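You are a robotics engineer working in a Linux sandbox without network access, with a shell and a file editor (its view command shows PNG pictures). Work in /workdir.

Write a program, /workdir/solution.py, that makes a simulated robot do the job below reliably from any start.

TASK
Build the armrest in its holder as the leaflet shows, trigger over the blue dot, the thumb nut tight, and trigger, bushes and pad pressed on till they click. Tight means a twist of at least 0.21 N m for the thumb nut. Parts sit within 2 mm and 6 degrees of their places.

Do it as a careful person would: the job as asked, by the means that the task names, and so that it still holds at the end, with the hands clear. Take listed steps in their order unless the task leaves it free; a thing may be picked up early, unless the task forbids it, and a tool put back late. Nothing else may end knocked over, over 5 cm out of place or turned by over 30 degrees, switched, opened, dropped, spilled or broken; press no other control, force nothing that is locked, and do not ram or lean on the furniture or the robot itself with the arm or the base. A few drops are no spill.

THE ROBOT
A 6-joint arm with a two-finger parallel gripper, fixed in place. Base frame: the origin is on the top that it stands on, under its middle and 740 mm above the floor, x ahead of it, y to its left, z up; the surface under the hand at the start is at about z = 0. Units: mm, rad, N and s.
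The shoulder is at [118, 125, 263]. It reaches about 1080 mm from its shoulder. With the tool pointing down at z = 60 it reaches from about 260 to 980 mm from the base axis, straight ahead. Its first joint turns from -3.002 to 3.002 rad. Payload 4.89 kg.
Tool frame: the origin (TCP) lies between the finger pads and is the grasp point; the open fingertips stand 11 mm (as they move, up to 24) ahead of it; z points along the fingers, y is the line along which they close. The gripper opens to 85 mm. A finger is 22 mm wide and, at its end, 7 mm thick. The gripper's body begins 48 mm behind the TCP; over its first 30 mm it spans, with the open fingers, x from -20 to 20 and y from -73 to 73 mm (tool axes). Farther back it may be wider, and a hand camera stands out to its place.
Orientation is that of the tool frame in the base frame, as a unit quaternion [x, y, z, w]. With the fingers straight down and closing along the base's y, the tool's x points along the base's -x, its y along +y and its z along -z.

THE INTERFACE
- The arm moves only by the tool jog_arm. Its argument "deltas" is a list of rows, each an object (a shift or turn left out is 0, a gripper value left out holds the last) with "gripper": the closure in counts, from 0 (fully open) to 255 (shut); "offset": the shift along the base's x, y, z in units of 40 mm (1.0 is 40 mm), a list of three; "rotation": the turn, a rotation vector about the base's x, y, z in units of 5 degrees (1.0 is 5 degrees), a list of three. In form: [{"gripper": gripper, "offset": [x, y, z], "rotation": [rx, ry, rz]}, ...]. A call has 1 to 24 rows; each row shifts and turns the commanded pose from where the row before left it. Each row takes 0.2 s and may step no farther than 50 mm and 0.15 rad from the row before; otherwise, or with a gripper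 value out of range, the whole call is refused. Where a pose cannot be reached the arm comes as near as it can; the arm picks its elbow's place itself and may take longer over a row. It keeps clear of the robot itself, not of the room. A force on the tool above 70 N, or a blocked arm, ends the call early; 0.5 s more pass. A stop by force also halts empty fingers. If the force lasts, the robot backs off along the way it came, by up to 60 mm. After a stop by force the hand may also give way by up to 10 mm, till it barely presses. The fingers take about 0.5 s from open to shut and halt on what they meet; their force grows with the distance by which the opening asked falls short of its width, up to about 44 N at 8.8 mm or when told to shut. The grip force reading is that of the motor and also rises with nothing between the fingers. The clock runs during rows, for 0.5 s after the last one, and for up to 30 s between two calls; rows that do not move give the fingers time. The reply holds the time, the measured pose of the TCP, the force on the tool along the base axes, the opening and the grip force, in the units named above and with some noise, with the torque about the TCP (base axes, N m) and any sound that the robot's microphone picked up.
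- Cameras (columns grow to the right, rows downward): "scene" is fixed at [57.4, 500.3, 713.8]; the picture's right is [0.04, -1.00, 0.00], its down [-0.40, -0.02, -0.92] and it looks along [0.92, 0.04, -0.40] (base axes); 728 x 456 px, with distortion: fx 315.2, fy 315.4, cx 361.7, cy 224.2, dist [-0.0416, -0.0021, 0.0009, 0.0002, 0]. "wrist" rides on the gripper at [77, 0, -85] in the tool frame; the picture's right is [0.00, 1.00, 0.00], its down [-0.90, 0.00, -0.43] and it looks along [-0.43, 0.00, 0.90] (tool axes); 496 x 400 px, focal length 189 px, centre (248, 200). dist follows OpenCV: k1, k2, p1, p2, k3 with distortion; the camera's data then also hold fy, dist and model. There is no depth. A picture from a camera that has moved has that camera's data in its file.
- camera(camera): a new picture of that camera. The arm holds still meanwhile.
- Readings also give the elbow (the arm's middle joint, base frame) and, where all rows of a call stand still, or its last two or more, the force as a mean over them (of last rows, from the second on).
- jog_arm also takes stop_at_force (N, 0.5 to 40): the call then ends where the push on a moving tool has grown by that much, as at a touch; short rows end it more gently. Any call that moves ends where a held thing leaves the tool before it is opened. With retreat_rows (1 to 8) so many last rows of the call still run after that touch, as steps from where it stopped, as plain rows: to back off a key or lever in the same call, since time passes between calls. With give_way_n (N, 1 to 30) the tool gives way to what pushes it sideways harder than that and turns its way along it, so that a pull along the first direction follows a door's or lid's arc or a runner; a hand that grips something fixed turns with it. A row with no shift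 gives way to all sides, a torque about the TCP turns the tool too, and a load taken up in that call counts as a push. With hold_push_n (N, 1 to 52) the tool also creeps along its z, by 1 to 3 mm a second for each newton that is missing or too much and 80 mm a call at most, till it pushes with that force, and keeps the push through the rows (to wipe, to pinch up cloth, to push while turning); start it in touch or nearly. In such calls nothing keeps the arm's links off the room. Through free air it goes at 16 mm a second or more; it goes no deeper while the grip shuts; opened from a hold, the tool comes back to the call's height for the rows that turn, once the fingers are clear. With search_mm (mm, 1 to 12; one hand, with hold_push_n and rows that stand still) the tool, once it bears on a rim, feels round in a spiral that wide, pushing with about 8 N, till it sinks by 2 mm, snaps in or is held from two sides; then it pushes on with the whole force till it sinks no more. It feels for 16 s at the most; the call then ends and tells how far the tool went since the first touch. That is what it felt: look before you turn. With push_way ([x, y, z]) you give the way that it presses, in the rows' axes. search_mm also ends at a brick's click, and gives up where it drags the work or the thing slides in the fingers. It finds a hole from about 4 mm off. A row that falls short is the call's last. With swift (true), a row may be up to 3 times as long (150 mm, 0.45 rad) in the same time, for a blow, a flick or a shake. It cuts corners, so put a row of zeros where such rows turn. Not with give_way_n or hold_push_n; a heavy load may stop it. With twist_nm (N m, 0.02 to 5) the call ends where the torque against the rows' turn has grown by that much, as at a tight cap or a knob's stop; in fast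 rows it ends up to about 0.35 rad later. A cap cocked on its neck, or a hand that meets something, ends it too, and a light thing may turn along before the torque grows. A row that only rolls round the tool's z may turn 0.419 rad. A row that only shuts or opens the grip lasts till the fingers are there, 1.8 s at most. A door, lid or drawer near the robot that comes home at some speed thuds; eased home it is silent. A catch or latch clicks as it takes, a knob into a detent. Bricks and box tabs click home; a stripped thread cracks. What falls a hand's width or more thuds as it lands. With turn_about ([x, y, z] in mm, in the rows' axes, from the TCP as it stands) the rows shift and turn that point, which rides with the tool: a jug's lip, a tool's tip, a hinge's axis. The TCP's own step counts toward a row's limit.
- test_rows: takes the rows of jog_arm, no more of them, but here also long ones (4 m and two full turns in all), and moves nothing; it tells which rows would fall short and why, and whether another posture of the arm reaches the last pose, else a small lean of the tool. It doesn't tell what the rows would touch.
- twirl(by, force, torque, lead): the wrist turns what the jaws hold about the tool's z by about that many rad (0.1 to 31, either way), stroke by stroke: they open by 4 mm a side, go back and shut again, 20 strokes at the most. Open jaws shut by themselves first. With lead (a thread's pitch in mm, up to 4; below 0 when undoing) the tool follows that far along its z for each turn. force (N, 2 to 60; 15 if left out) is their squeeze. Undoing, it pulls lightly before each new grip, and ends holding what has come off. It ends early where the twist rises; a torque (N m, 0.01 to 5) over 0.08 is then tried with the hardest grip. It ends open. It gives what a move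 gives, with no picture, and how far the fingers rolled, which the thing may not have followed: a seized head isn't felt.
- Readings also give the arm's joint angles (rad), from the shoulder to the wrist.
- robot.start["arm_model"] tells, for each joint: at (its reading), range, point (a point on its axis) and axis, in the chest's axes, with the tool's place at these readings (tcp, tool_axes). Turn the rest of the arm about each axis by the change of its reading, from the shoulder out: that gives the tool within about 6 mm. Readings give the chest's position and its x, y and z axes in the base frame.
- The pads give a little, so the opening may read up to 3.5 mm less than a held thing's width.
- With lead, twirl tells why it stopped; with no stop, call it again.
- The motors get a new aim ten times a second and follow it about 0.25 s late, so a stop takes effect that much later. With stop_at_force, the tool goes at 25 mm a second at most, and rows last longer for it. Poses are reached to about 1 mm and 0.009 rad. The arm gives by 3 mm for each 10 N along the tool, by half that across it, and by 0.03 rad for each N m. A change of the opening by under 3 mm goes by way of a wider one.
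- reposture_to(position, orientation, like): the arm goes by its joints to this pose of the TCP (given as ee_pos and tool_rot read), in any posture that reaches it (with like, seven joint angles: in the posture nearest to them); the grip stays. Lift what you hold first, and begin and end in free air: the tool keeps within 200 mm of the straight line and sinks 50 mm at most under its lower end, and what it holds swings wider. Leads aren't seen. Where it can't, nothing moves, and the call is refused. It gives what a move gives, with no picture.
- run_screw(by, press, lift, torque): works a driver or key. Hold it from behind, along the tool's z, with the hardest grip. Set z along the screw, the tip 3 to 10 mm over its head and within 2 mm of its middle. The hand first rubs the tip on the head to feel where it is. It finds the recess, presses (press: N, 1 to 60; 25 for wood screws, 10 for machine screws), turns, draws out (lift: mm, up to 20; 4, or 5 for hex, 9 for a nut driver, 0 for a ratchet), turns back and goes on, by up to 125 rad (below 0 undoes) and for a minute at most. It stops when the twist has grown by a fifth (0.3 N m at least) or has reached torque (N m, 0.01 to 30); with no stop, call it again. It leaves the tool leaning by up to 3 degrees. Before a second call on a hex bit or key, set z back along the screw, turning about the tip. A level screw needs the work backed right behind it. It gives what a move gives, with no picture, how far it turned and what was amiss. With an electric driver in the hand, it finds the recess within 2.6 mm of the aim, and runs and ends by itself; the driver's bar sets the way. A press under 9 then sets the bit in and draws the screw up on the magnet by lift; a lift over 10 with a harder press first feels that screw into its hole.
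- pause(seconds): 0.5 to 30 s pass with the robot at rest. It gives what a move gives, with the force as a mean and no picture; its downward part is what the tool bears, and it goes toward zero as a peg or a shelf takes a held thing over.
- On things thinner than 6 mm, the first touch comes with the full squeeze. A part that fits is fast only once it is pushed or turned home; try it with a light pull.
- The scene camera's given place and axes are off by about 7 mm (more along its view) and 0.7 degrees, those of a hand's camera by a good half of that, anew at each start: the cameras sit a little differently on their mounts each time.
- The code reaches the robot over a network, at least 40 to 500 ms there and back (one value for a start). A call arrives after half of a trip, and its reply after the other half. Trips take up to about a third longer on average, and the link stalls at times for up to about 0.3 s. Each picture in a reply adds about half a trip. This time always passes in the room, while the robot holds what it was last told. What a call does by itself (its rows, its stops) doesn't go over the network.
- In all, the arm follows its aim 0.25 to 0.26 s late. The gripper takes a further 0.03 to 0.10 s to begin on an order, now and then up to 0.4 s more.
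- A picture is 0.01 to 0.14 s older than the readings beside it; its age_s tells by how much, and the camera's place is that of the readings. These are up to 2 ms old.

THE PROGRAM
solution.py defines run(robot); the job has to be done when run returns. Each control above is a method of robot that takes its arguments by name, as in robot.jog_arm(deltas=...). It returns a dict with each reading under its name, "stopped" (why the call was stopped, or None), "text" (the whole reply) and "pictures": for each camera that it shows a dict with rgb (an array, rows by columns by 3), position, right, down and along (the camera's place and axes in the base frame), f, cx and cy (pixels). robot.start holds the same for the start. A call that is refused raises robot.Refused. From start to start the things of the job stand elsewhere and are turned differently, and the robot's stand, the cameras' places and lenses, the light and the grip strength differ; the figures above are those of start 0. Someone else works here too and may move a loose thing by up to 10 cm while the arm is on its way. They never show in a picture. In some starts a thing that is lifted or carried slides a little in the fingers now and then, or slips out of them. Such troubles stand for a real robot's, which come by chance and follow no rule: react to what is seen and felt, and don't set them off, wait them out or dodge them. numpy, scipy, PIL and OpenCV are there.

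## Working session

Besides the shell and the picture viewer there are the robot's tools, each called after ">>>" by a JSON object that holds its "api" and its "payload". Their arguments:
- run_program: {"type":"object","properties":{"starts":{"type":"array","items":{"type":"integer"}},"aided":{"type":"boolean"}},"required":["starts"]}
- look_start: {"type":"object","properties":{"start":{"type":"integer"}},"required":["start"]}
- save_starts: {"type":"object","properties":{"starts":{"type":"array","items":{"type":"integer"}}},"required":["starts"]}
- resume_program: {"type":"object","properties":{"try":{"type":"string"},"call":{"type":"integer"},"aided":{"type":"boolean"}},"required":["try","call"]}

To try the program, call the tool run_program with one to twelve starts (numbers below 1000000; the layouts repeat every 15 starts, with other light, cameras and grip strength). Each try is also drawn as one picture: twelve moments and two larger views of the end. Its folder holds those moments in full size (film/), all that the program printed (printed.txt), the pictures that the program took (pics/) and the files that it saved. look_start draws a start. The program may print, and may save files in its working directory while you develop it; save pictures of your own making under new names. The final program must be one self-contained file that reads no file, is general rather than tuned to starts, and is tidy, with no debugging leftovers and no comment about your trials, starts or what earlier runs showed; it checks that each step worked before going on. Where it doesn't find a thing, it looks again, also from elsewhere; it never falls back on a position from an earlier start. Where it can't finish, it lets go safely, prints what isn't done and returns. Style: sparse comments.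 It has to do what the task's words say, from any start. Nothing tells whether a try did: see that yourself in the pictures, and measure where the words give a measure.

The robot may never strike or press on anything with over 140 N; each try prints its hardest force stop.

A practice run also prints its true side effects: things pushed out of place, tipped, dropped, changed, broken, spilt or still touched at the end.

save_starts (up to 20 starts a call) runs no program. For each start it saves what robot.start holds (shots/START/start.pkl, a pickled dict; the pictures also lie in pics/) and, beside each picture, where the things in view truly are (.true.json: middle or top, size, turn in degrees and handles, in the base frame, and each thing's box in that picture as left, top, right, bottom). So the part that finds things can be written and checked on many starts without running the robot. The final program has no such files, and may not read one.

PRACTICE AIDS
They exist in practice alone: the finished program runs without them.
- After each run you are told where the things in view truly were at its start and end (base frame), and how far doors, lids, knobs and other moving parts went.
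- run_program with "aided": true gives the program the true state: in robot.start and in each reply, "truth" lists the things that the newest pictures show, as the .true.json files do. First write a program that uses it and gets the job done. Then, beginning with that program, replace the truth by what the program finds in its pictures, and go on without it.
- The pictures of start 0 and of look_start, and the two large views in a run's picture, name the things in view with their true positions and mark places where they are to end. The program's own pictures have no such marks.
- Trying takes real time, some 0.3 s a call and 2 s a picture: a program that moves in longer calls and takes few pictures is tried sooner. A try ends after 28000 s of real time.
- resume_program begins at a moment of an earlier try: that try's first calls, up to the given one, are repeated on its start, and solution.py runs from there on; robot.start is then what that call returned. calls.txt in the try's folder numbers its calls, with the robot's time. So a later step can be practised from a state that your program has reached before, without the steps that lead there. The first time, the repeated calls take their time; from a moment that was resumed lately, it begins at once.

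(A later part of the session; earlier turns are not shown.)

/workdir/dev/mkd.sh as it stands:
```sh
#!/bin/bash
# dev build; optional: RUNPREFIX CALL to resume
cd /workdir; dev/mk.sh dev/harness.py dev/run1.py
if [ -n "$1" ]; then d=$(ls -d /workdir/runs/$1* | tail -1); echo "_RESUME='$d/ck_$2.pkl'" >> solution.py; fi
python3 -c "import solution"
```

```bash
cd /workdir; cat src/i_job.py; cat dev/u8.py; cat dev/q14.py
```

```text
# ---------------------------------------------------------------- the job

# Where a part goes on its base; the height over its seat at which it meets its hole or pin; the height
# from which it may be left to drop; the force that presses it home, if it clicks.
Seat = collections.namedtuple("Seat", "kind base x z entry drop press")
LEAFLET_STEPS = [
    Seat(COLUMN, HOLDER, 0, 8, 32, 0, 0),
    Seat(SLEEVE, HOLDER, 0, 57, 71, 0, 0),
    Seat(TRIGGER, SLEEVE, WINDOW_X, 53, 34, 0, 12),
    Seat(PLUNGER, SLEEVE, -PLUNGER_X, 78.3, 8.7, 5, 0),
    Seat(PLUNGER, SLEEVE, PLUNGER_X, 78.3, 8.7, 5, 0),
    Seat(RING, SLEEVE, 0, 87, 25, 8, 0),
    Seat(PLATE, SLEEVE, 0, 91, 21, 3, 0),
    Seat(WASHER, SLEEVE, 0, 98, 14, 6, 0),
    Seat(NUT, SLEEVE, 0, 100.3, 11.7, 0, 0),
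    Seat(BUSH, PLATE, -PIN_X, 7, 11, 0, 20),
    Seat(BUSH, PLATE, PIN_X, 7, 11, 0, 20),
    Seat(PAD, PLATE, 0, 7.3, 15.7, 0, 25),
]
THREAD_LENGTH, THREAD_LEAD, TIGHT = 6.4, 1.25, 0.3
WOBBLE = stiffness([1.5, 1.5, 0.2], [0.4, 0.4, 1.5])


class Job(Worker):
    def __init__(self, robot):
        super().__init__(robot)
        self.to_do, self.done = list(LEAFLET_STEPS), []
        self.goes = collections.Counter()
        self.dot_seen = self.disturbed = False

    def place_of(self, seat):
        """The pose of a part in its seat; as it will be, if its base is not built in yet."""
        base = self.room.one(seat.base)
        if seat.base is HOLDER or base and base.built_in:
            return base.pose @ pose([seat.x, 0, seat.z])
        return self.place_of(next(s for s in LEAFLET_STEPS if s.kind is seat.base)) @ pose([seat.x, 0, seat.z])

    def find_dot(self, views):
        """Turns the holder's x toward the blue dot, if the pictures show it."""
        holder = self.room.one(HOLDER)
        blue = Evidence("blue", views, [np.zeros_like(view.green) for view in views])
        spot = at_height(circle(4, DOT_X, count=8), HOLDER_PLATE_TOP)
        ways = [holder.pose, holder.pose @ HALF_TURN]
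        scores = [blue.at(apply(T, spot)).mean() for T in ways]
        covered = any(thing.distance(apply(T, spot)).min() < 10 for thing in self.room.loose([TRIGGER]) for T in ways)
        if abs(scores[0] - scores[1]) > 0.3 and not covered:
            holder.pose, self.dot_seen = ways[np.argmax(scores)], True

    def gets_shut_in(self, thing):
        """Whether the armrest, by the time that it needs this part, stands over it or bars the way to it."""
        room, kinds = self.room, [seat.kind for seat in self.to_do]
        away = norm((thing.middle - SHOULDER)[:2])
        if thing.distance(room.one(HOLDER).middle[None], 300.0)[0] > 220 and away < 810:
            return False
        earlier = self.to_do[:kinds.index(thing.kind)]
        ghosts = [Thing(seat.kind, self.place_of(seat)) for seat in earlier]
        later = room.changed(without=room.loose([seat.kind for seat in earlier]), adding=ghosts)
        above = np.concatenate([apply(thing.pose, SKINS[thing.kind]) + Z * z for z in range(10, 170, 12)])
        if any(ghost.distance(above).min() < 8 for ghost in ghosts):
            return True
        then, now = plan_aside(later, thing), plan_aside(room, thing)
        return then is None or now is not None and then.cost > now.cost + 2.5 or away > 950 and then.cost > 6

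    def clear_site(self):
        """Sets aside the parts that would be hard to get at later on."""
        room, middle = self.room, self.room.one(HOLDER).middle
        kinds = {seat.kind for seat in self.to_do} - {self.to_do[0].kind}
        for thing in sorted(room.loose(kinds), key=lambda thing: norm(thing.middle - middle)):
            for _ in range(5):
                wanted = thing in room.things and thing.moves < 2 and self.gets_shut_in(thing)
                if not (wanted and self.set_aside(thing)):
                    break

    def plan_build(self, room, thing, seat):
        lifts, twins = np.unique(np.linspace(0, seat.drop, 3)), seat.kind.twins
        goals = [shifted(T, lift * Z) for lift in lifts for T in self.place_of(seat) @ twins]
        grips = [grip for grip in GRIPS[seat.kind] if grip.exact]
        return plan_move(room, thing, grips, goals, np.repeat(0.12 * lifts, len(twins)), seat.entry + HOVER)

    def follow(self, base, views):
        """The armrest has some play in its holder: refits the base, and moves what is built with it."""
        room, before = self.room, base.pose
        if base.kind is not HOLDER:
            fit([base], views, (4, 3, 2), WOBBLE, room.things)
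            if edge_support(base, views, room.things) < 0.35:
                base.pose = before
            for thing in room.things:
                if thing.built_in and thing is not base:
                    thing.pose = base.pose @ inverse(before) @ thing.pose

    def height(self, seat):
        """How far the held part is over its seat."""
        self.check_grip()
        return self.load[0].middle[2] - apply(self.place_of(seat), seat.kind.shape.middle)[2]

    def feel_in(self, seat, target):
        """Lowers the held part to this height over its seat, feeling for the hole if it meets a rim.
        The hand goes as low as if the part had not slid, since a slide may be misjudged."""
        arm, down = self.arm, [0, 0, -1]
        stop = THREAD_LENGTH * (seat.kind is NUT)
        enough = min(stop + seat.drop + 2.5, seat.entry - 2.5)
        for push in (8, 14, None):
            slid = max(0, apply(arm.tool @ self.gripped, seat.kind.shape.middle)[2] - self.load[0].middle[2])
            arm.shift(-Z * (self.height(seat) + slid - (target or stop / 2 - 2)), step=4, stop_at_force=4)
            self.touched = True
            if enough < self.height(seat) < seat.entry - 3:
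                self.check_load()
            if self.height(seat) < enough:
                return True
            if self.height(seat) > seat.entry + 3 or push is None:
                return False
            arm.rest(2, hold_push_n=max(push, seat.press), search_mm=3, push_way=down)
            if self.height(seat) < enough:
                return True
            arm.relax()

    def insert(self, seat):
        arm, base = self.arm, self.room.one(seat.base)
        relative = inverse(self.place_of(seat)) @ self.plan.goal
        target = round((apply(relative, seat.kind.shape.middle) - seat.kind.shape.middle)[2], 1)

        def over(height):
            return shifted(self.place_of(seat) @ relative, (height - target) * Z)

        for _ in range(3):
            self.follow(base, [self.carry(over(seat.entry + HOVER))])
            arm.move(over(seat.entry + 9) @ inverse(self.load[1]), step=10, rest=1)
            self.follow(base, [self.check_load()])
            if self.holds_at(over(seat.entry + 9)):
                arm.settle(over(seat.entry + 5) @ inverse(self.load[1]))
                if self.feel_in(seat, target):
                    return
            arm.relax()
            arm.shift(Z * (seat.entry + HOVER - self.height(seat)), step=10)
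        raise Setback(f"the {seat.kind.name} does not go into its place")

    def turn_back(self, seat):
        """A part that does not catch may be the wrong way up. It is drawn off, to be turned over."""
        self.arm.relax()
        if seat.kind in TWO_FACED and self.comes_free(seat.entry + HOVER - self.height(seat)):
            thing, held = self.load
            self.gripped = held @ thing.kind.flip
            self.load = thing, self.gripped
            raise Setback(f"the {seat.kind.name} does not catch")

    def press_home(self, seat):
        """Presses the held part on, harder each time, till it has clicked."""
        arm = self.arm
        for share in (1, 1.5, 2):
            if not arm.catch:
                arm.rest(5, hold_push_n=min(50, share * seat.press), push_way=[0, 0, -1])
        if not arm.catch:
            self.turn_back(seat)
        self.let_go()
        return arm.catch == "fast"

    def tighten(self, seat):
        """Runs the held nut down its thread till it takes the full twist."""
        arm = self.arm
        if self.height(seat) < 0.8 * THREAD_LENGTH:
            self.turn_back(seat)
        self.load = None
        arm.relax()
        for _ in range(4):
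            arm.twirl(by=18, force=15, torque=TIGHT, lead=THREAD_LEAD)
            if arm.stopped:
                break
        tight = "rose to the torque" in (arm.stopped or "")
        arm.shift(35 * Z, step=12)
        return tight

    def is_at(self, thing, wanted, above=0.0):
        """Whether a part has this pose, or stands no more than so much straight above it."""
        kind = thing.kind
        off = thing.middle - apply(wanted, kind.shape.middle)
        askew = min(norm(turn_of((inverse(wanted) @ thing.pose @ twin)[:3, :3])) for twin in kind.twins)
        if kind.symmetry == 0:
            askew = min(angle_between(thing.up, side * wanted[:3, 2]) for side in (1, -1)[:1 + kind.reversible])
        slack = 2.5 if kind is PAD else 1.8
        return norm(off[:2]) < 2.5 and -slack < off[2] < above + slack and askew < 5 * DEG

    def sits(self, thing, seat):
        """Looks whether a part is in its seat, and not on the rim or half way in."""
        room = self.room
        thing.pose = self.place_of(seat)
        views = self.look_at(thing)
        self.follow(room.one(seat.base), views)
        wanted, fitted = self.place_of(seat), []
        for share in (0, 0.5, 1):
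            thing.pose = shifted(wanted, share * seat.entry * Z)
            fit([thing], views, (4, 3, 2), stiffness([3, 3, 3], [1.5, 1.5, 5]), room.things)
            fitted.append(thing.pose)
        likeliest(thing, fitted, views, room.things)
        right_way_up = thing.kind is not PLUNGER or ball_vote(thing, views, room.things) > -0.3
        return self.is_at(thing, wanted) and edge_support(thing, views, room.things) > 0.35 and right_way_up

    def fasten(self, seat):
        """Finishes a step with the part in its place, lets go, and tells whether the part felt fast."""
        if seat.kind is NUT:
            return self.tighten(seat)
        if seat.press:
            return self.press_home(seat)
        self.let_go()
        return True

    def try_step(self, seat):
        """One go at a step of the leaflet. It may only bring the part nearer."""
        room, holder, kind = self.room, self.room.one(HOLDER), seat.kind
        for lost in list(self.lost_at):
            self.seek(lost)
        if kind is SLEEVE and not self.dot_seen:
            self.find_dot(self.look_at(holder, 4))
            if not self.dot_seen:
                self.set_aside(min(room.loose(), key=lambda thing: norm(thing.middle - holder.middle)))
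                return
        if kind in (COLUMN, SLEEVE, PLATE):
            self.clear_site()
        place = self.place_of(seat)
        thing = min(room.loose([kind]) or [self.seek(kind)], key=lambda thing: norm(thing.middle - place[:3, 3]))
        if self.disturbed and self.done and self.undone(thing, seat):
            return
        views = self.study(thing)
        started = self.is_at(thing, place, THREAD_LENGTH if kind is NUT else 0)
        done = started and kind is not NUT and (self.arm.catch == "fast" or not seat.press)
        if not done:
            plan = self.plan_build(room, thing, seat)
            if plan is None:
                if not (thing.moves and self.clear_way(thing, place[:3, 3], lambda r: self.plan_build(r, thing, seat))
                        or self.set_aside(thing, views)):
                    raise Setback(f"the hand cannot get at the {kind.name}")
                return
            self.take(thing, plan, views)
            self.disturbed, self.arm.catch = True, None
            if not started:
                self.lift()
                self.insert(seat)
            elif seat.press and self.comes_free(25.0):
                self.arm.catch = None
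                self.insert(seat)
            elif seat.press:
                self.arm.catch = self.arm.catch or "fast"
            fast = self.fasten(seat)
            done = self.sits(thing, seat) and fast
        if done:
            thing.built_in, self.disturbed = True, False
            self.done.append((thing, self.to_do.pop(0)))

    def undone(self, thing, seat):
        """After a failed go at a step, looks whether that has moved the loose-fitting part before it."""
        last, before = self.done[-1]
        if before.press or before.kind is NUT or norm(thing.middle - self.place_of(seat)[:3, 3]) < 100:
            return False
        self.disturbed = False
        if not (self.sits(last, before) or self.sits(last, before)):
            last.built_in = False
            self.to_do.insert(0, self.done.pop()[1])
        return not last.built_in

    def recover(self):
        """Frees the hand after a setback: what it holds is put down in the open, or else where it is."""
        arm, room = self.arm, self.room
        arm.relax()
        if self.load:
            thing, held = self.load
            grip = copy.copy(self.plan.grip)
            grip.pose = inverse(held)
            try:
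                goals, extra = resting_goals(room, thing, stances_of(thing.kind))
                costs = reach_costs(thing.kind, [grip], goals)[:, 0] + extra - 10 * goals[:, 2, 2]
                costs = crowding_costs(room, thing, grip, goals, costs, 25.0)[0]
                self.put_down(goals[costs.argmin()])
            except Setback:
                if self.load:
                    arm.shift(-Z * arm.place[2], step=5, stop_at_force=4)
                    self.let_go()

    def build(self):
        self.find_dot(self.survey())
        while self.to_do:
            self.do_step(self.to_do[0])

    def do_step(self, seat):
        """Tries a step till it is done, or till an earlier one has to be done again."""
        trouble, troubles = f"the {seat.kind.name} does not sit right", []
        self.arm.catch = None
        while self.to_do[:1] == [seat]:
            self.goes[seat] += 1
            if self.goes[seat] > 30 or troubles.count(trouble) > (3 if self.lost_at else 7):
                raise Setback(trouble)
            try:
                self.try_step(seat)
            except (Setback, ValueError) as setback:
                trouble = str(setback)
                troubles.append(trouble)
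                self.recover()


def run(robot):
    job = Job(robot)
    try:
        job.build()
        print("The armrest is built.")
    except Exception as trouble:
        print(f"Stopped: {trouble}. Not built in:", ", ".join(seat.kind.name for seat in job.to_do))
    with contextlib.suppress(Setback):
        job.recover()
        job.rise(300)
from rp import *
import time
def sets():
    r=Run('033_start52'); w=r.state(100); w.room.things.remove(w.room.one(COLUMN))
    b=min(w.room.all(BUSH),key=lambda t:norm(t.middle-[417,-255,8])); b.pose=pose([514,117,0])
    yield r,w,np.array([435,-225,46.]),(110,330)
    r=Run('032_start73'); w=r.state(70); w.room.things=[t for t in w.room.things if t.kind not in (COLUMN,PAD,SLEEVE)]
    yield r,w,None,(105,400)
for r,w,c,(lo,hi) in sets():
    if c is None:
        l=[l for i,k,l in r.events('< seek <column')][1]; c=apply(parse_pose(l),COLUMN.shape.middle); print('true',c)
    last=-1
    for i,call,l in r.events('< search'):
        cams=[k for k in r.cams if k[0]<i]
        if not lo<call<hi or cams[-1][1]==last or 'column' not in l: continue
        n=sum(1 for k in cams if k[1]>last and k[1]>lo); last=cams[-1][1]
        V=r.views_before(i,n,w.lens); t0=time.time(); F=Finder(V,w.room)
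        see=sum(v.shows(v.project(c)) for v in V)
        if see<2: continue
        P=[Edges(v,F.known) for v in V]; E=straight_edges(P,np.zeros(3),np.inf); poses=column_poses_along(E); t1=time.time()-t0
        res=F.best_by_edges(COLUMN,poses,P)
        t,m=max(res,key=lambda e:e[1]) if res else (None,0)
        print(call,'views',n,'see',see,'dist',round(np.mean([norm(v.eye-c) for v in V])),'near edges',[k for k,e in enumerate(E) if norm(e.mean(0)-c)<50][:6],len(poses),'%.1f %.1fs'%(t1,time.time()-t0),t and (round(norm(t.middle-c),1),t.up.round(2).tolist(),round(t.pose[2,1],2)),round(m,2),flush=True)
# survey regression
from rp import *
import time
for pre in sys.argv[1:]:
    r=Run(pre); w=r.state(0); truth=list(w.room.things)
    i1=[i for i,c,l in r.events('< look_around')][0]
    idx=[k for k,c in enumerate(r.cams) if c[0]<i1][:-4]
    V=[loadview(r.files[k],w.lens,r.cams[k][2]) for k in idx]
    w.room.things=w.room.loose(BOARDS); f=Finder(V,w.room); out=[]; t0=time.time()
    for kind in SURVEY_ORDER:
        t,m=f.search(kind)
        if m>LIKELY:
            w.room.things.append(t); f.explain(t)
            o=min([x for x in truth if x.kind is kind],key=lambda x:norm(x.middle-t.middle),default=None)
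            d=norm(o.middle-t.middle) if o else -1; a=np.degrees(min(angle_between(o.up,s*t.up) for s in (1,-1))) if o else 0
            if m<.82 or d>3 or d<0 or a>10: out.append(f'{kind.name} {m:.2f} d{d:.0f} a{a:.0f}')
        elif any(x.kind is kind for x in truth): out.append(f'{kind.name} MISSED {m:.2f}')
    print(pre,len(V),f'{time.time()-t0:.0f}s',' | '.join(out),flush=True)
```

```bash
cd /workdir/dev; ./mkd.sh; (time timeout 550 python3 u8.py) > /tmp/u8.out 2>&1 & (time timeout 550 python3 q14.py 032_start74 033_start52 033_start85 033_start94) > /tmp/q14.out 2>&1; wait; cat /tmp/u8.out /tmp/q14.out
```

```text
116 views 3 see 3 dist 186 near edges [0, 1, 2, 3, 4, 5] 7278 1.0 2.1s (np.float64(16.2), [-0.91, -0.03, -0.42], np.float64(0.01)) 0.63
121 views 2 see 2 dist 178 near edges [6, 17, 21, 24] 7558 0.4 0.9s (np.float64(63.0), [-1.0, 0.1, -0.0], np.float64(0.0)) 0.46
128 views 3 see 3 dist 283 near edges [3, 6, 16, 17, 18, 20] 8520 0.6 1.6s (np.float64(15.8), [0.91, 0.02, 0.42], np.float64(-0.01)) 0.77
132 views 2 see 2 dist 173 near edges [0, 1, 2, 3, 4, 5] 7102 0.6 1.4s (np.float64(16.0), [-0.91, -0.03, -0.42], np.float64(0.0)) 0.6
136 views 2 see 2 dist 206 near edges [] 7914 0.2 0.8s (np.float64(296.6), [1.0, 0.03, 0.01], np.float64(0.87)) 0.38
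149 views 6 see 6 dist 329 near edges [] 6764 1.4 2.8s (np.float64(324.2), [1.0, 0.03, -0.0], np.float64(0.0)) 0.27
169 views 2 see 2 dist 204 near edges [0, 1, 2, 6, 8, 9] 7524 0.4 0.9s (np.float64(149.0), [0.43, 0.76, 0.49], np.float64(-0.83)) -0.08
173 views 2 see 2 dist 194 near edges [] 8950 0.4 0.9s (np.float64(121.2), [0.86, -0.48, 0.18], np.float64(-0.97)) 0.05
202 views 14 see 3 dist 431 near edges [] 6580 3.5 5.4s (np.float64(345.9), [1.0, 0.02, -0.0], np.float64(0.07)) 0.13
210 views 2 see 2 dist 193 near edges [0, 1, 2, 3, 4, 5] 6192 0.5 1.2s (np.float64(15.3), [0.91, 0.04, 0.4], np.float64(0.02)) 0.56
215 views 2 see 2 dist 130 near edges [] 7848 0.4 0.9s (np.float64(272.1), [1.0, -0.01, -0.01], np.float64(-0.96)) 0.38
222 views 3 see 3 dist 281 near edges [] 6344 0.8 1.5s (np.float64(334.2), [-1.0, -0.07, -0.03], np.float64(0.81)) 0.02
226 views 2 see 2 dist 191 near edges [0, 2, 7, 22, 23] 7066 0.6 1.3s (np.float64(301.4), [-0.99, 0.09, 0.1], np.float64(0.79)) 0.43
230 views 2 see 2 dist 202 near edges [] 8550 0.4 1.0s (np.float64(90.1), [-1.0, 0.0, 0.0], np.float64(0.7)) 0.51
243 views 6 see 5 dist 288 near edges [13, 18, 21] 4800 1.6 3.0s (np.float64(301.7), [1.0, 0.03, 0.01], np.float64(0.24)) 0.12
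247 views 2 see 2 dist 207 near edges [5, 6, 11, 20, 24] 7860 0.3 0.8s (np.float64(7.6), [-0.9, -0.24, -0.35], np.float64(0.26)) 0.59
252 views 2 see 2 dist 133 near edges [5, 7, 11, 15, 19] 8142 0.5 1.3s (np.float64(11.6), [-0.9, -0.21, -0.39], np.float64(-0.58)) 0.5
282 views 14 see 4 dist 397 near edges [] 3448 3.6 5.1s (np.float64(644.2), [1.0, 0.02, -0.0], np.float64(-0.0)) 0.17
286 views 2 see 2 dist 197 near edges [] 7968 0.5 1.0s (np.float64(409.8), [0.93, -0.14, -0.33], np.float64(-0.39)) 0.25
291 views 2 see 2 dist 131 near edges [20] 7210 0.4 1.2s (np.float64(198.0), [0.28, -0.91, -0.32], np.float64(0.12)) 0.26
298 views 3 see 3 dist 280 near edges [1, 3, 4, 7, 14, 15] 7686 1.2 2.3s (np.float64(1.3), [0.89, 0.21, 0.4], np.float64(0.27)) 0.73
302 views 2 see 2 dist 180 near edges [0, 1, 2, 3, 4, 5] 6666 0.5 1.1s (np.float64(5.7), [0.99, 0.14, -0.0], np.float64(0.0)) 0.55
306 views 2 see 2 dist 218 near edges [] 8310 0.3 0.9s (np.float64(296.7), [1.0, 0.03, 0.0], np.float64(0.84)) 0.34
310 views 2 see 2 dist 190 near edges [16, 17, 19, 20, 21] 8380 0.3 1.0s (np.float64(1.4), [0.89, 0.22, 0.4], np.float64(0.23)) 0.43
316 views 2 see 2 dist 179 near edges [18] 7758 0.3 0.7s (np.float64(901.2), [0.0, 0.0, 1.0], np.float64(0.0)) 0.09
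320 views 2 see 2 dist 198 near edges [5, 7, 13, 14, 16, 19] 6290 0.4 0.9s (np.float64(3.1), [0.88, 0.2, 0.43], np.float64(0.27)) 0.46
325 views 2 see 2 dist 199 near edges [] 8412 0.6 1.1s (np.float64(624.3), [0.89, 0.45, -0.06], np.float64(-1.0)) 0.29
true [726.36586532 -12.15539967  23.46      ]
116 views 3 see 2 dist 336 near edges [11] 5052 0.3 0.8s (np.float64(469.7), [0.85, 0.48, -0.2], np.float64(-0.95)) 0.43
137 views 4 see 4 dist 309 near edges [0, 1, 8, 9, 11, 13] 3894 0.7 1.3s (np.float64(137.9), [0.02, -0.5, 0.86], np.float64(-0.5)) 0.23
159 views 6 see 5 dist 330 near edges [1, 2, 5, 6, 7, 8] 4550 0.9 2.3s (np.float64(0.7), [0.96, 0.28, -0.0], np.float64(0.81)) 0.8
206 views 6 see 3 dist 396 near edges [9, 11, 12, 13, 16, 17] 4550 0.8 2.5s (np.float64(1.0), [0.95, 0.3, -0.0], np.float64(0.78)) 0.82
210 views 2 see 2 dist 197 near edges [1, 20, 22] 7876 0.3 0.9s (np.float64(54.0), [-1.0, -0.02, -0.0], np.float64(0.87)) 0.31
215 views 2 see 2 dist 160 near edges [14, 23, 24] 3930 0.2 0.9s (np.float64(676.9), [0.05, -1.0, 0.01], np.float64(-0.94)) 0.53
223 views 2 see 2 dist 394 near edges [2, 11, 20] 7640 0.2 0.7s (np.float64(53.8), [-0.94, -0.35, -0.0], np.float64(1.0)) 0.21
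260 views 14 see 6 dist 438 near edges [8, 23] 6752 1.8 4.2s (np.float64(56.1), [1.0, 0.01, 0.0], np.float64(0.0)) 0.18
273 views 2 see 2 dist 138 near edges [18] 6154 0.2 0.8s (np.float64(59.2), [1.0, 0.01, -0.0], np.float64(0.0)) 0.02
278 views 2 see 2 dist 147 near edges [13, 15, 17, 24] 6034 0.2 0.8s (np.float64(1.8), [0.96, 0.27, -0.01], np.float64(-0.65)) 0.58
306 views 6 see 2 dist 392 near edges [11, 18, 24] 6230 0.7 1.7s (np.float64(489.9), [-1.0, 0.0, -0.0], np.float64(-0.0)) 0.33
319 views 2 see 2 dist 147 near edges [5, 6, 9, 11, 17, 21] 6448 0.2 0.6s (np.float64(61.2), [1.0, 0.01, -0.0], np.float64(1.0)) 0.26
324 views 2 see 2 dist 134 near edges [18] 7082 0.2 0.7s (np.float64(63.9), [-1.0, -0.05, -0.01], np.float64(0.59)) -0.01
353 views 14 see 5 dist 454 near edges [1, 2, 5, 10, 12] 5800 1.8 4.0s (np.float64(101.2), [1.0, -0.05, 0.0], np.float64(0.0)) 0.11
357 views 2 see 2 dist 140 near edges [0, 1, 2, 3, 6, 9] 6538 0.2 1.0s (np.float64(0.7), [-0.96, -0.28, 0.01], np.float64(0.78)) 0.83
361 views 2 see 2 dist 141 near edges [9, 10, 13, 15] 6868 0.2 0.8s (np.float64(1.6), [0.96, 0.29, 0.02], np.float64(-0.78)) 0.66
365 views 2 see 2 dist 141 near edges [5, 6, 9, 10, 11, 12] 6096 0.2 0.7s (np.float64(12.7), [0.96, 0.28, -0.04], np.float64(-0.99)) 0.49
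369 views 2 see 2 dist 140 near edges [] 7152 0.2 0.8s (np.float64(130.5), [0.01, -0.49, 0.87], np.float64(-0.48)) 0.38

real	1m17.510s
user	1m16.855s
sys	0m1.641s
032_start74 14 31s 
033_start52 14 47s arm pad 1.22 d12 a10 | ball plunger 0.74 d0 a0
033_start85 13 25s arm pad 1.15 d5 a3 | pad bush 1.17 d3 a1
033_start94 13 24s 

real	2m9.510s
user	2m12.631s
sys	0m1.547s
```

```bash
cd /workdir; cat src/a_geometry.py src/b_parts.py src/c_arm.py
```

```text
"""Builds the armrest in its holder, from parts that lie about on the table.

The hand camera finds each part by its colour and fits a model of it to the edges in several
pictures. Grips and paths are planned against those models, and each part is felt into its place.
Units are mm, rad and N. A pose is a 4 x 4 matrix.
"""
import collections
import contextlib
import copy
import functools
import itertools
import re

import cv2
import numpy as np
from scipy import ndimage
from scipy.spatial import ConvexHull
from scipy.spatial.transform import Rotation

cv2.setNumThreads(1)
X, Y, Z = np.eye(3)
DEG = np.pi / 180
HALF_TURN = np.diag([-1.0, -1.0, 1.0, 1.0])


# ---------------------------------------------------------------- geometry

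def norm(v):
    return np.linalg.norm(v, axis=-1)


def unit(v):
    v = np.asarray(v, float)
    return v / (norm(v)[..., None] + 1e-12)


def turn(vector):
    return cv2.Rodrigues(np.asarray(vector, float).reshape(3, 1))[0]


def turn_of(R):
    return Rotation.from_matrix(R).as_rotvec()


def turn_between(a, b):
    axis = np.cross(a, b)
    if norm(axis) < 1e-9:
        axis = 1e-9 * unit(np.cross(a, [0.3, 0.5, 0.8]))
    return turn(unit(axis * 1e9) * np.arctan2(norm(axis), np.dot(a, b)))


def angle_between(a, b):
    return np.arccos(np.clip(np.sum(unit(a) * unit(b), -1), -1, 1))


def pose(p=(0, 0, 0), R=None):
    T = np.eye(4)
    T[:3, 3] = p
    if R is not None:
        T[:3, :3] = R
    return T


def inverse(T):
    return pose(-T[:3, 3] @ T[:3, :3], T[:3, :3].T)


def apply(T, points):
    return np.asarray(points, float) @ T[:3, :3].T + T[:3, 3]


def shifted(T, offset):
    return pose(offset) @ T


def turned(T, vector, centre):
    R = turn(vector)
    return pose(centre + R @ (T[:3, 3] - centre), R @ T[:3, :3])


def circle(radius, x=0.0, y=0.0, count=24):
    a = (np.arange(count) + 0.5) * 2 * np.pi / count
    return np.stack([x + radius * np.cos(a), y + radius * np.sin(a)], 1)


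def rectangle(length, width, x=0.0, y=0.0, radius=0.0):
    steps = np.linspace(0, np.pi / 2, 4 if radius < 10 else 6) if radius else [0.0]
    return np.array([[x + sx * (length / 2 - radius) + radius * np.cos(a + k * np.pi / 2),
                      y + sy * (width / 2 - radius) + radius * np.sin(a + k * np.pi / 2)]
                     for k, (sx, sy) in enumerate([(1, 1), (-1, 1), (-1, -1), (1, -1)]) for a in steps])


def at_height(outline, z):
    return np.column_stack([outline, np.full(len(outline), float(z))])


class Solid:
    """A convex body."""

    def __init__(self, corners, colour=None):
        self.corners = np.asarray(corners, float)
        self.colour = colour
        self.hull = ConvexHull(self.corners)
        equations = self.hull.equations
        self.planes = equations[np.unique(np.round(equations, 4) + 0.0, axis=0, return_index=True)[1]]
        self.middle = (self.corners.min(0) + self.corners.max(0)) / 2
        self.radius = norm(self.corners - self.middle).max()

    def edges(self):
        normals, found = self.hull.equations[:, :3], {}
        for i, (triangle, others) in enumerate(zip(self.hull.simplices, self.hull.neighbors)):
            for k, j in enumerate(others):
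                if i < j and normals[i] @ normals[j] < 0.99999:
                    found[tuple(sorted(np.delete(triangle, k)))] = normals[i], normals[j]
        return [(self.corners[a], self.corners[b], *found[a, b]) for a, b in sorted(found)]

    def distance(self, points):
        return (points @ self.planes[:, :3].T + self.planes[:, 3]).max(-1)

    def hides(self, points, eye):
        """Whether the body stands between the eye and each point."""
        start = points @ self.planes[:, :3].T + self.planes[:, 3] + 0.15
        rate = (eye - points) @ self.planes[:, :3].T
        t = -start / np.where(np.abs(rate) < 1e-9, 1e-9, rate)
        enter = np.where(rate <= -1e-9, t, 0).max(1)
        leave = np.where(rate > -1e-9, t, 1).min(1)
        return leave > np.maximum(enter, 0) + 1e-4


def prism(outline, bottom, top, colour=None):
    return Solid(np.vstack([at_height(outline, bottom), at_height(outline, top)]), colour)


def loft(levels, colour=None):
    return Solid(np.vstack([at_height(outline, z) for outline, z in levels]), colour)


def mark(outline, z, up=1):
    """A closed line on a level face, such as the rim of a hole."""
    return at_height(outline, z), Z * up


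class Shape:
    """Convex bodies and marks, with points along all edges that may show in a picture."""

    def __init__(self, solids, marks=(), spacing=3.0):
        self.solids = solids
        self.corners = np.vstack([s.corners for s in solids])
        self.low, self.high = self.corners.min(0), self.corners.max(0)
        self.middle = (self.low + self.high) / 2
        self.radius = norm(self.corners - self.middle).max()
        edges = [edge for s in solids for edge in s.edges()]
        for line, normal in marks:
            ends = zip(line, np.roll(line, -1, 0)) if len(line) > 2 else [line]
            edges += [(a, b, normal, normal) for a, b in ends]
        rows = []
        for a, b, n1, n2 in edges:
            count = max(1, int(round(norm(b - a) / spacing)))
            weight = min(1.0, norm(b - a) / count / spacing)
            rows += [[*(a + (b - a) * (i + 0.5) / count), *unit(b - a), *n1, *n2, weight] for i in range(count)]
        rows = np.array(rows)
        p, n1, n2 = rows[:, :3], rows[:, 6:9], rows[:, 9:12]
        square = np.abs(np.sum(n1 * n2, 1)) < 0.1
        seam = square & ~self.contains(p + 0.1 * (n1 + n2)) & (
            self.contains(p + 0.1 * (n1 - n2)) | self.contains(p + 0.1 * (n2 - n1)))
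        rows = rows[~seam]
        self.points, self.tangents, self.n1, self.n2 = (rows[:, i:i + 3] for i in (0, 3, 6, 9))
        self.weights = rows[:, 12]
        cosine = np.sum(self.n1 * self.n2, 1)
        self.sharp = (cosine < 0.8) | (cosine > 0.99999)

    def distance(self, points):
        return np.min([s.distance(points) for s in self.solids], 0)

    def contains(self, points):
        return self.distance(points) < 0

    def hides(self, points, eye):
        hidden = np.zeros(len(points), bool)
        rays = points - eye
        for s in self.solids:
            t = np.clip(rays @ (s.middle - eye) / np.sum(rays * rays, 1), 0, 1)
            near = ~hidden & (norm(eye + t[:, None] * rays - s.middle) < s.radius)
            if near.any():
                hidden[near] = s.hides(points[near], eye)
        return hidden

    def visible_edges(self, eye):
        """Indices of the edge points that the eye sees."""
        rays = eye - self.points
        front1, front2 = np.sum(rays * self.n1, 1) > 0, np.sum(rays * self.n2, 1) > 0
        index = np.flatnonzero((front1 != front2) | (self.sharp & front1))
        return index[~self.hides(self.points[index], eye)]


# ---------------------------------------------------------------- the things of the job
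# A part's frame has its origin under its middle and z up, as it is built in. The holder's x
# points at the blue dot and the sleeve's x at the trigger's window.

BOARD_TOP = 12.0
PEG_TOP = 24.0
HOLDER_PLATE_TOP = 8.0
SOCKET_TOP = 40.0
HEAD_TOP = 87.0
STUD_TOP = 112.0
WINDOW_X, PLUNGER_X, PIN_X, DOT_X = 80.0, 28.0, 50.0, 47.0


def block(x0, x1, y0, y1, z0, z1, colour=None):
    return prism(rectangle(x1 - x0, y1 - y0, (x0 + x1) / 2, (y0 + y1) / 2), z0, z1, colour)


def peg(radius, x, y, z0, z1, colour=None):
    return prism(circle(radius, x, y, 12), z0, z1, colour)


def disc(radius, height, bore, colour):
    rims = [mark(circle(bore, count=16), height), mark(circle(bore, count=16), 0, -1)]
    return Shape([prism(circle(radius, count=28), 0.2, height - 0.1, colour)], rims, 2.0)


def column_shape():
    body, end = rectangle(45.6, 20.8, radius=3), rectangle(42.6, 17.8, radius=1.5)
    notches = [(np.array([[-6, 10.4 * side, z + rim], [6, 10.4 * side, z + rim]]), Y * side)
               for side in (-1, 1) for z in range(30, 91, 10) for rim in (-1.2, 1.2)]
    return Shape([loft([(end, 0), (body, 1.5), (body, 118.5), (end, 120)], "steel")], notches)


def sleeve_shape():
    bars = [(68, 73.6, -14, 14), (86.4, 92, -14, 14), (73.6, 86.4, -14, -8.35), (73.6, 86.4, 8.35, 14)]
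    solids = [prism(rectangle(57.4, 33.3, radius=4), 0, 72, "black"),
              block(-44.8, 68, -21.8, 21.8, 72, HEAD_TOP, "black"),
              peg(4, 0, 0, HEAD_TOP, STUD_TOP - 0.7, "steel")]
    solids += [block(*bar, 72, HEAD_TOP, "black") for bar in bars]
    return Shape(solids, [mark(circle(6.25, x), HEAD_TOP) for x in (-PLUNGER_X, PLUNGER_X)])


def trigger_shape():
    return Shape([prism(rectangle(11.6, 15.5), 0.3, 35, "blue"),
                  prism(rectangle(17.7, 23.5, radius=2.5), 35, 42.7, "blue")], spacing=2.0)


def plunger_shape():
    ball = loft([(circle(3.3, count=10), 12), (circle(2.3, count=10), 14), (circle(1, count=10), 15)], "steel")
    return Shape([prism(circle(5.9, count=20), 0.3, 12, "brass"), ball], spacing=1.5)


def plate_shape():
    holes = [mark(circle(r, x, count=14), z, up) for r, x in [(3.95, -PLUNGER_X), (4.55, 0), (3.95, PLUNGER_X)]
             for z, up in [(7, 1), (0.2, -1)]]
    pins = [peg(4, x, 0, 7, 17.6, "steel") for x in (-PIN_X, PIN_X)]
    return Shape([block(-65, 65, -22, 22, 0.2, 7, "steel")] + pins, holes)


def pad_shape():
    steps = np.linspace(0, np.pi / 2, 4)
    levels = [(3 - 3 * np.sin(a), 3 - 3 * np.cos(a)) for a in steps]
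    levels += [(10 - 10 * np.cos(a), 19 + 10 * np.sin(a)) for a in steps]
    body = loft([(rectangle(220 - 2 * i, 56 - 2 * i, radius=21 - i), z) for i, z in levels], "black")
    return Shape([body], [mark(rectangle(130, 30), 0, -1)], 5.0)


def holder_shape():
    solids = [block(-69.7, 69.7, -41.9, 41.9, 0.3, HOLDER_PLATE_TOP, "steel"),
              prism(rectangle(64.3, 39.3, radius=1.5), HOLDER_PLATE_TOP, SOCKET_TOP, "steel")]
    solids += [peg(4.9, x, y, HOLDER_PLATE_TOP, 10.3, "steel") for x in (-59, 59) for y in (-31.5, 31.5)]
    marks = [mark(circle(8, DOT_X), HOLDER_PLATE_TOP), mark(rectangle(49.5, 24.5), SOCKET_TOP)]
    return Shape(solids, marks, 4.0)


def parts_board_shape():
    solids = [block(-125, 125, -115, 115, 0.7, 11.5, "wood"), block(-101.5, -78.5, -93.5, -66.5, 11.5, 28, "wood")]
    for x, y, radius, shoulder, top in [(-90, -5, 7, 24, 28), (-30, -5, 8, 18, 23), (30, -5, 8, 18, 27),
                                        (90, -5, 8, 18, 27), (90, -80, 9.5, 24, 29)]:
        solids += [peg(radius, x, y, 11.5, shoulder, "wood"), peg(3.4, x, y, shoulder, top, "wood")]
    for side in (-1, 1):
        solids += [peg(12, 30 * side, -80, 11.5, 15, "wood"),
                   block(40 * side - 5, 40 * side + 5, 60, 100, 11.5, 24, "wood")]
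    return Shape(solids, spacing=6.0)


def sleeve_board_shape():
    return Shape([block(-125, 125, -110, 110, 0.7, 11.5, "wood"), block(56, 114, 43.5, 76.5, 11.5, 37, "wood")],
                 [mark(rectangle(48, 23, 85, 60), 37)], 6.0)


def leaflet_shape():
    return Shape([Solid([[x, y, z] for x in (-210, 210) for y, z in [(-96, 0), (56, 265), (60, 263), (96, 0)]],
                        "paper")], spacing=12.0)


def rest_poses(shape, symmetry, reversible):
    """The ways in which a shape can lie on the table, the upright one first."""
    volumes = [solid.hull.volume for solid in shape.solids]
    centre = np.average([solid.middle for solid in shape.solids], 0, volumes)
    hull, found = Solid(shape.corners), {}
    for plane in sorted(hull.planes, key=lambda plane: (round(plane[2], 3), -abs(plane[:2]).max())):
        down, height = plane[:3], -(centre @ plane[:3] + plane[3])
        R = turn_between(down, -Z)
        foot = (hull.corners[np.abs(hull.corners @ down + plane[3]) < 0.05] - centre) @ R.T
        if -ConvexHull(foot[:, :2]).equations[:, 2].max() > 0.1 * height:
            x, y, z = np.round(down, 1)
            key = {0: (), 1: (x, y), 2: (abs(x), abs(y))}[symmetry] + (abs(z) if reversible else z,)
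            found.setdefault(key, pose(height * Z - R @ centre, R))
    return list(found.values())


class Kind:
    """A sort of thing. Its symmetry is 1, 2 (a half turn about z) or 0 (round)."""

    def __init__(self, name, shape, symmetry, reversible=False, tumbles=True):
        self.name, self.shape, self.symmetry, self.reversible = name, shape, symmetry, reversible
        self.colour = shape.solids[0].colour
        self.rests = rest_poses(shape, symmetry, reversible) if tumbles else [pose(-shape.middle * [1, 1, 0])]
        turns = np.linspace(0, 2 * np.pi, symmetry or 24, endpoint=False)
        self.flip = turned(np.eye(4), X * np.pi, shape.solids[0].middle)
        self.twins = np.array([pose(R=turn(Z * a)) @ T for T in [np.eye(4), self.flip][:1 + reversible] for a in turns])


COLUMN = Kind("column", column_shape(), 2, reversible=True)
SLEEVE = Kind("sleeve", sleeve_shape(), 1)
TRIGGER = Kind("trigger", trigger_shape(), 2)
PLUNGER = Kind("ball plunger", plunger_shape(), 0)
RING = Kind("glide ring", disc(17.9, 4, 4.6, "white"), 0, reversible=True)
PLATE = Kind("swivel plate", plate_shape(), 2)
WASHER = Kind("washer", disc(11.8, 2.5, 4.8, "steel"), 0, reversible=True)
NUT = Kind("thumb nut", disc(14, 12, 4.6, "brass"), 0)
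BUSH = Kind("pad bush", disc(14.9, 16, 4.4, "orange"), 0)
PAD = Kind("arm pad", pad_shape(), 2)
PAD.rests[-1][2, 3] -= 2.5  # on its back it sinks into its soft top
PARTS = [COLUMN, SLEEVE, TRIGGER, PLUNGER, RING, PLATE, WASHER, NUT, BUSH, PAD]
SLABS = [PLATE, PAD]
TWO_FACED = [NUT, BUSH]  # they look alike from both ends, but may catch only one way up

HOLDER = Kind("holder", holder_shape(), 1, tumbles=False)
PARTS_BOARD = Kind("parts board", parts_board_shape(), 1, tumbles=False)
SLEEVE_BOARD = Kind("sleeve board", sleeve_board_shape(), 1, tumbles=False)
BOARDS = [PARTS_BOARD, SLEEVE_BOARD]
LEAFLET = Kind("leaflet", leaflet_shape(), 1, tumbles=False)
TIN = Kind("grease tin", Shape([prism(circle(44), 0, 72, "tin")], spacing=6.0), 0, tumbles=False)
CARTON = Kind("carton", Shape([block(-70, 70, -50, 50, 0, 70, "wood")], spacing=6.0), 2, tumbles=False)
STRAYS = [TIN, CARTON]
BYSTANDERS = [LEAFLET] + STRAYS
STAND = Kind("robot stand", Shape([block(-108, 165, -221, 128, 62, 101, "black"), peg(32, -75, -172, 101, 1200)],
                                  spacing=100.0), 1, tumbles=False)


class Thing:
    def __init__(self, kind, T):
        self.kind, self.shape, self.pose = kind, kind.shape, T
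        self.built_in, self.moves, self.grips_tried = False, 0, []

    @property
    def middle(self):
        return apply(self.pose, self.shape.middle)

    @property
    def up(self):
        return self.pose[:3, 2]

    @property
    def corners(self):
        return apply(self.pose, self.shape.corners)

    def distance(self, points, within=25.0):
        """Distance of each point from the thing; exact only up to the given range."""
        result = np.full(len(points), float(within))
        local = apply(inverse(self.pose), points)
        near = np.flatnonzero(((local > self.shape.low - within) & (local < self.shape.high + within)).all(1))
        local = local[near]
        for solid in self.shape.solids if len(near) else []:
            close = norm(local - solid.middle) < solid.radius + within
            if close.any():
                result[near[close]] = np.minimum(result[near[close]], solid.distance(local[close]))
        return result

    def span(self, places):
        """The thing's lowest and highest z over each place; the wrong way round where it is not there."""
        low, high = np.full(len(places), np.inf), np.full(len(places), -np.inf)
        for solid in self.shape.solids:
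            normals = solid.planes[:, :3] @ self.pose[:3, :3].T
            rise = np.where(np.abs(normals[:, 2]) < 1e-6, 1e-6, normals[:, 2])
            z = (normals @ self.pose[:3, 3] - solid.planes[:, 3] - places[:, :2] @ normals[:, :2].T) / rise
            bottom, top = z[:, rise < 0].max(1), z[:, rise > 0].min(1)
            hit = top > bottom
            low[hit], high[hit] = np.minimum(low, bottom)[hit], np.maximum(high, top)[hit]
        return low, high

    def hides(self, points, eye):
        back = inverse(self.pose)
        return self.shape.hides(apply(back, points), apply(back, eye))


# ---------------------------------------------------------------- the arm and its hand

SHOULDER = np.array([60.0, 0.0, 263.0])
UPPER_ARM, FOREARM, SIDE_STEP, WRIST_LINK, HAND_LENGTH = 425.0, 392.0, 134.0, 100.0, 242.0
JOINT_LOW = np.array([-2.3, -1.2, 0.13, -0.9, 0.35, -2.95])
JOINT_HIGH = np.array([2.3, 1.9, 2.84, 4.4, 2.79, 2.95])
DOWN = np.diag([-1.0, 1.0, -1.0])
CAMERA_MOUNT = pose([77, 0, -85], turn(Z * 90 * DEG) @ turn(-X * 25.5 * DEG))
OPENINGS = ([0, 60, 120, 170, 200, 215, 235, 255], [85.0, 65.2, 45.0, 27.9, 18.0, 13.1, 6.2, 0.0])
WIDE = 85.0


def spin(axis, angles):
    """Rotation matrices about one base axis, for an array of angles."""
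    i, j = (axis + 1) % 3, (axis + 2) % 3
    R = np.zeros(np.shape(angles) + (3, 3))
    R[..., axis, axis] = 1
    R[..., i, i] = R[..., j, j] = np.cos(angles)
    R[..., j, i] = np.sin(angles)
    R[..., i, j] = -np.sin(angles)
    return R


def joints_for(T):
    """Joint angles for one or many tool poses, elbow up; NaN where out of reach."""
    R = T[..., :3, :3]
    w = T[..., :3, 3] - HAND_LENGTH * R[..., 2] - SHOULDER
    with np.errstate(invalid="ignore"):
        reach = np.sqrt(w[..., 0] ** 2 + w[..., 1] ** 2 - SIDE_STEP ** 2)
        pan = np.arctan2(w[..., 1], w[..., 0]) - np.arctan2(SIDE_STEP, reach)
        M = spin(2, -pan) @ R
        sway = np.arcsin(np.clip(-M[..., 1, 2], -1, 1))
        pitch = np.arctan2(-M[..., 0, 2], -M[..., 2, 2])
        N = np.swapaxes(spin(1, pitch) @ spin(0, -sway) @ DOWN, -1, -2) @ M
        u, v = reach - WRIST_LINK * np.cos(pitch), w[..., 2] + WRIST_LINK * np.sin(pitch)
    elbow = np.arccos(np.clip((u * u + v * v - UPPER_ARM ** 2 - FOREARM ** 2) / (2 * UPPER_ARM * FOREARM), -1, 1))
    lift = np.arctan2(u, v) - np.arctan2(FOREARM * np.sin(elbow), UPPER_ARM + FOREARM * np.cos(elbow))
    return np.stack([pan, lift, elbow, lift + elbow - pitch, sway + np.pi / 2,
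                     np.arctan2(N[..., 1, 0], N[..., 0, 0])], -1)


def allowed(q):
    pitch = q[..., 1] + q[..., 2] - q[..., 3]
    return ((q > JOINT_LOW) & (q < JOINT_HIGH)).all(-1) & (pitch > -1.6) & (pitch < 1.0)


def arm_chain(q):
    """The tool pose and the elbow, forearm end, wrist corner and wrist centre, for joint angles."""
    pan, lift, bend, wrist, sway, roll = np.moveaxis(q, -1, 0)
    pitch, zero = lift + bend - wrist, np.zeros_like(pan)
    elbow = UPPER_ARM * np.stack([np.sin(lift), zero, np.cos(lift)], -1)
    end = elbow + FOREARM * np.stack([np.sin(lift + bend), zero, np.cos(lift + bend)], -1)
    corner = end + SIDE_STEP * Y
    centre = corner + WRIST_LINK * np.stack([np.cos(pitch), zero, -np.sin(pitch)], -1)
    base = spin(2, pan)
    places = np.stack([elbow, end, corner, centre], -2) @ np.swapaxes(base, -1, -2) + SHOULDER
    T = np.zeros(pan.shape + (4, 4))
    T[..., :3, :3] = base @ spin(1, pitch) @ spin(0, np.pi / 2 - sway) @ DOWN @ spin(2, roll)
    T[..., :3, 3] = places[..., 3, :] + HAND_LENGTH * T[..., :3, 2]
    T[..., 3, 3] = 1
    return T, places


def arm_balls(q):
    """Balls that cover the forearm and the wrist."""
    elbow, end, corner, centre = np.moveaxis(arm_chain(q)[1], -2, 0)
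    centres = [elbow + (end - elbow) * t for t in np.linspace(0, 1, 9)]
    centres += [end + (corner - end) * t for t in (-0.15, 0.35, 0.7, 1.0)]
    centres += [corner + (centre - corner) * t for t in (-0.2, 0.5)] + [elbow + corner - end]
    return np.stack(centres, -2), np.array([66] + [50] * 8 + [52, 48, 48, 52] + [50, 48, 70], float)


def fingertip(width):
    """How far the fingertips stand ahead of the TCP."""
    return np.sqrt(57.5 ** 2 - (width / 2 - 5.7) ** 2) - 33.4


def finger_joints(width):
    """The inner knuckle, the outer knuckle and the driver's end of one finger, as (y, z)."""
    tip = fingertip(width)
    swing = np.arctan2(tip + 33.4, width / 2 - 5.7) - np.arctan2(44, 37)
    driver = [30.6 + 31.5 * np.cos(swing) + 3.7 * np.sin(swing), -83.5 + 31.5 * np.sin(swing) - 3.7 * np.cos(swing)]
    return np.array([[width / 2 + 7.5, tip - 44.5], [width / 2 + 25.5, tip - 51], driver])


@functools.lru_cache(64)
def hand_balls(width):
    """Balls that cover the hand, in the tool frame, and a flag for those of the pads."""
    half, tip = width / 2, fingertip(width)
    inner, outer, driver = finger_joints(width)
    pad = [(x, half + y, tip, 0) for x in (-11, -5.5, 0, 5.5, 11) for y in (0, 7.5)]
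    pad += [(x, half + 3.75, tip - z, 3.75) for x in (-7.4, -2.5, 2.5, 7.4) for z in (3.75, 9, 15, 21, 27, 34)]
    finger = [(x, half + y, tip - z, 4) for x in (-3.7, 3.7) for y, z in [(7.5, 8), (9, 15), (10, 23), (10.5, 32)]]
    for t in np.linspace(0, 1, 5):
        finger += [(x * (8 + 4.5 * min(1, 3 * t)), *(inner + t * ([13.2, -77.5] - inner)), 7) for x in (-1, 0, 1)]
        finger += [(x, *(outer + t * (driver - outer)), 7.5) for x in (-6.5, 6.5)]
    finger += [(0, *((inner + outer) / 2), 8), (0, *((driver + [30.6, -83.5]) / 2), 12)]
    body = [(x, y, -57, 9) for x in (-8, 8) for y in (-12, 0, 12)] + [(0, y, -76, 24) for y in (-14, 14)]
    body += [(0, 0, z, 41) for z in (-112, -135)] + [(0, 0, z, 44) for z in (-165, -195, -225, -255)]
    body += [(83, 0, -95, 27), (55, 0, -112, 11)] + [(-41, y, z, 17) for y in (-14, 14) for z in (-86, -112)]
    one_side = np.array(pad + finger)
    balls = np.vstack([one_side, one_side * [1, -1, 1, 1], body])
    is_pad = np.arange(len(one_side)) < len(pad)
    return balls[:, :3], balls[:, 3], np.concatenate([is_pad, is_pad, np.zeros(len(body), bool)])


def hand_outlines(width):
    """Corner sets of the convex pieces of the hand that its camera sees."""
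    half, tip = width / 2, fingertip(width)
    inner, outer, driver = finger_joints(width)

    def link(ends):
        return np.array([[s * x, y, z] for (cy, cz), x in ends for y, z in circle(6, cy, cz, 8) for s in (-1, 1)])

    pieces = [np.array(list(itertools.product((-11, 11), (half, half + 7.5), (tip - 37.5, tip)))),
              np.array([[x, half + y, tip - z] for x in (-7.5, 7.5) for y, z in [(7, 2), (11, 2), (15, 25), (7, 42)]]),
              link([(inner, 14), (inner + 0.25 * ([13.2, -77.5] - inner), 19.5), ((13.2, -77.5), 19.5)]),
              link([(outer, 13.5), (driver, 13.5)]), link([(inner, 8), (outer, 8), (driver, 8)])]
    body = np.array([[12, -18, -48], [12, 18, -48], [12, -32, -62], [12, 32, -62], [30, -35, -85], [30, 35, -85]])
    return pieces + [p * [1, -1, 1] for p in pieces] + [body]


def counts_for(width):
    return int(round(np.interp(width, OPENINGS[1][::-1], OPENINGS[0][::-1])))


class Setback(Exception):
    """A step did not go as planned."""


class Arm:
    """Moves the robot and keeps its newest readings, in the frame of the hand camera's data.
    It also listens for a catch: a snap leaves that fast, a pop loose."""

    def __init__(self, robot):
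        self.robot = robot
        self.counts = 0
        self.offsets = []
        self.offset = np.zeros(3)
        self.catch = None
        self.note(robot.start)

    def note(self, reply):
        self.reply = reply
        self.tool = pose(reply["ee_pos"] + self.offset, Rotation.from_quat(reply["tool_rot"]).as_matrix())
        self.force = np.array(reply.get("mean force", reply["ft_force"]))
        self.width = reply["width"]
        self.stopped = reply["stopped"] or ("out of reach" if "out of reach" in reply["text"] else None)

    def call(self, control, **arguments):
        try:
            reply = getattr(self.robot, control)(**arguments)
        except self.robot.Refused as refusal:
            raise Setback(f"{control} was refused: {refusal}") from refusal
        heard = reply["text"].partition("heard:")[2].partition("\n")[0]
        for sound in re.findall("snap|click|pop", heard):
            self.catch = "loose" if sound == "pop" else "fast"
        return reply

    @property
    def place(self):
        return self.tool[:3, 3]

    def picture(self):
        picture = self.call("camera", camera="wrist")["pictures"]["wrist"]
        stated = np.array(picture["position"]) - self.tool[:3, :3] @ CAMERA_MOUNT[:3, 3]
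        self.offsets.append(stated - self.reply["ee_pos"])
        self.offset = np.median(self.offsets, 0)
        self.tool[:3, 3] = self.reply["ee_pos"] + self.offset
        return picture

    def row(self, shift=(0, 0, 0), rotation=(0, 0, 0)):
        return {"gripper": self.counts, "offset": [float(v) / 40 for v in shift],
                "rotation": [float(v) / (5 * DEG) for v in rotation]}

    def rows_through(self, poses, step=45.0, angle=0.14):
        rows = []
        for a, b in zip([self.tool] + list(poses), poses):
            shift, rotation = b[:3, 3] - a[:3, 3], turn_of(b[:3, :3] @ a[:3, :3].T)
            count = int(np.ceil(max(norm(shift) / step, norm(rotation) / angle, 1e-3)))
            rows += [self.row(shift / count, rotation / count)] * count
        return rows

    def run(self, rows, **options):
        """Runs the rows and tells whether all of them ran."""
        for i in range(0, len(rows), 24):
            self.note(self.call("jog_arm", deltas=rows[i:i + 24], **options))
            if self.stopped:
                return False
        return True

    def move(self, goal, step=45.0, rest=0, **options):
        return self.run(self.rows_through([goal], step) + [self.row()] * rest, **options)

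    def shift(self, offset, step=45.0, rest=0, **options):
        return self.move(shifted(self.tool, offset), step, rest, **options)

    def rest(self, rows=3, **options):
        return self.run([self.row()] * rows, **options)

    def settle(self, goal):
        """Creeps up to a pose. Each move ends a little at random, so later steps are damped more."""
        for gain in (1.0, 0.5, 0.35):
            shift, rotation = goal[:3, 3] - self.place, turn_of(goal[:3, :3] @ self.tool[:3, :3].T)
            gain = 1.0 if norm(shift) > 2.5 else gain
            nearer = shifted(turned(self.tool, gain * rotation, self.place), gain * shift)
            self.move(nearer, step=10, rest=int(gain == 1))

    def relax(self):
        """Gives way till nothing presses on the tool."""
        for _ in range(3):
            push = np.where(np.abs(self.force) > [1.5, 1.5, 2.5], self.force, 0) * [0.15, 0.15, 0.33]
            push[2] = max(push[2], 0)
            if not push.any():
                break
            self.run([self.row(push), self.row(), self.row()])

    def twirl(self, **options):
        self.note(self.call("twirl", **options))
        self.counts = counts_for(self.width)

    def open_to(self, width):
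        self.counts = counts_for(width)
        self.rest(1)
```

```bash
cd /workdir; ls runs | tail -15; diff -rq src src_033; ps aux | grep python | head
```

```text
032_start79
032_start81
032_start90
033_start105
033_start50
033_start52
033_start53
033_start84
033_start85
033_start87
033_start88
033_start92
033_start93
033_start94
033_start96
Files src/e_find.py and src_033/e_find.py differ
Files src/h_worker.py and src_033/h_worker.py differ
agent    13055  0.0  0.0   4320  2684 ?        S    11:52   0:00 grep python
```

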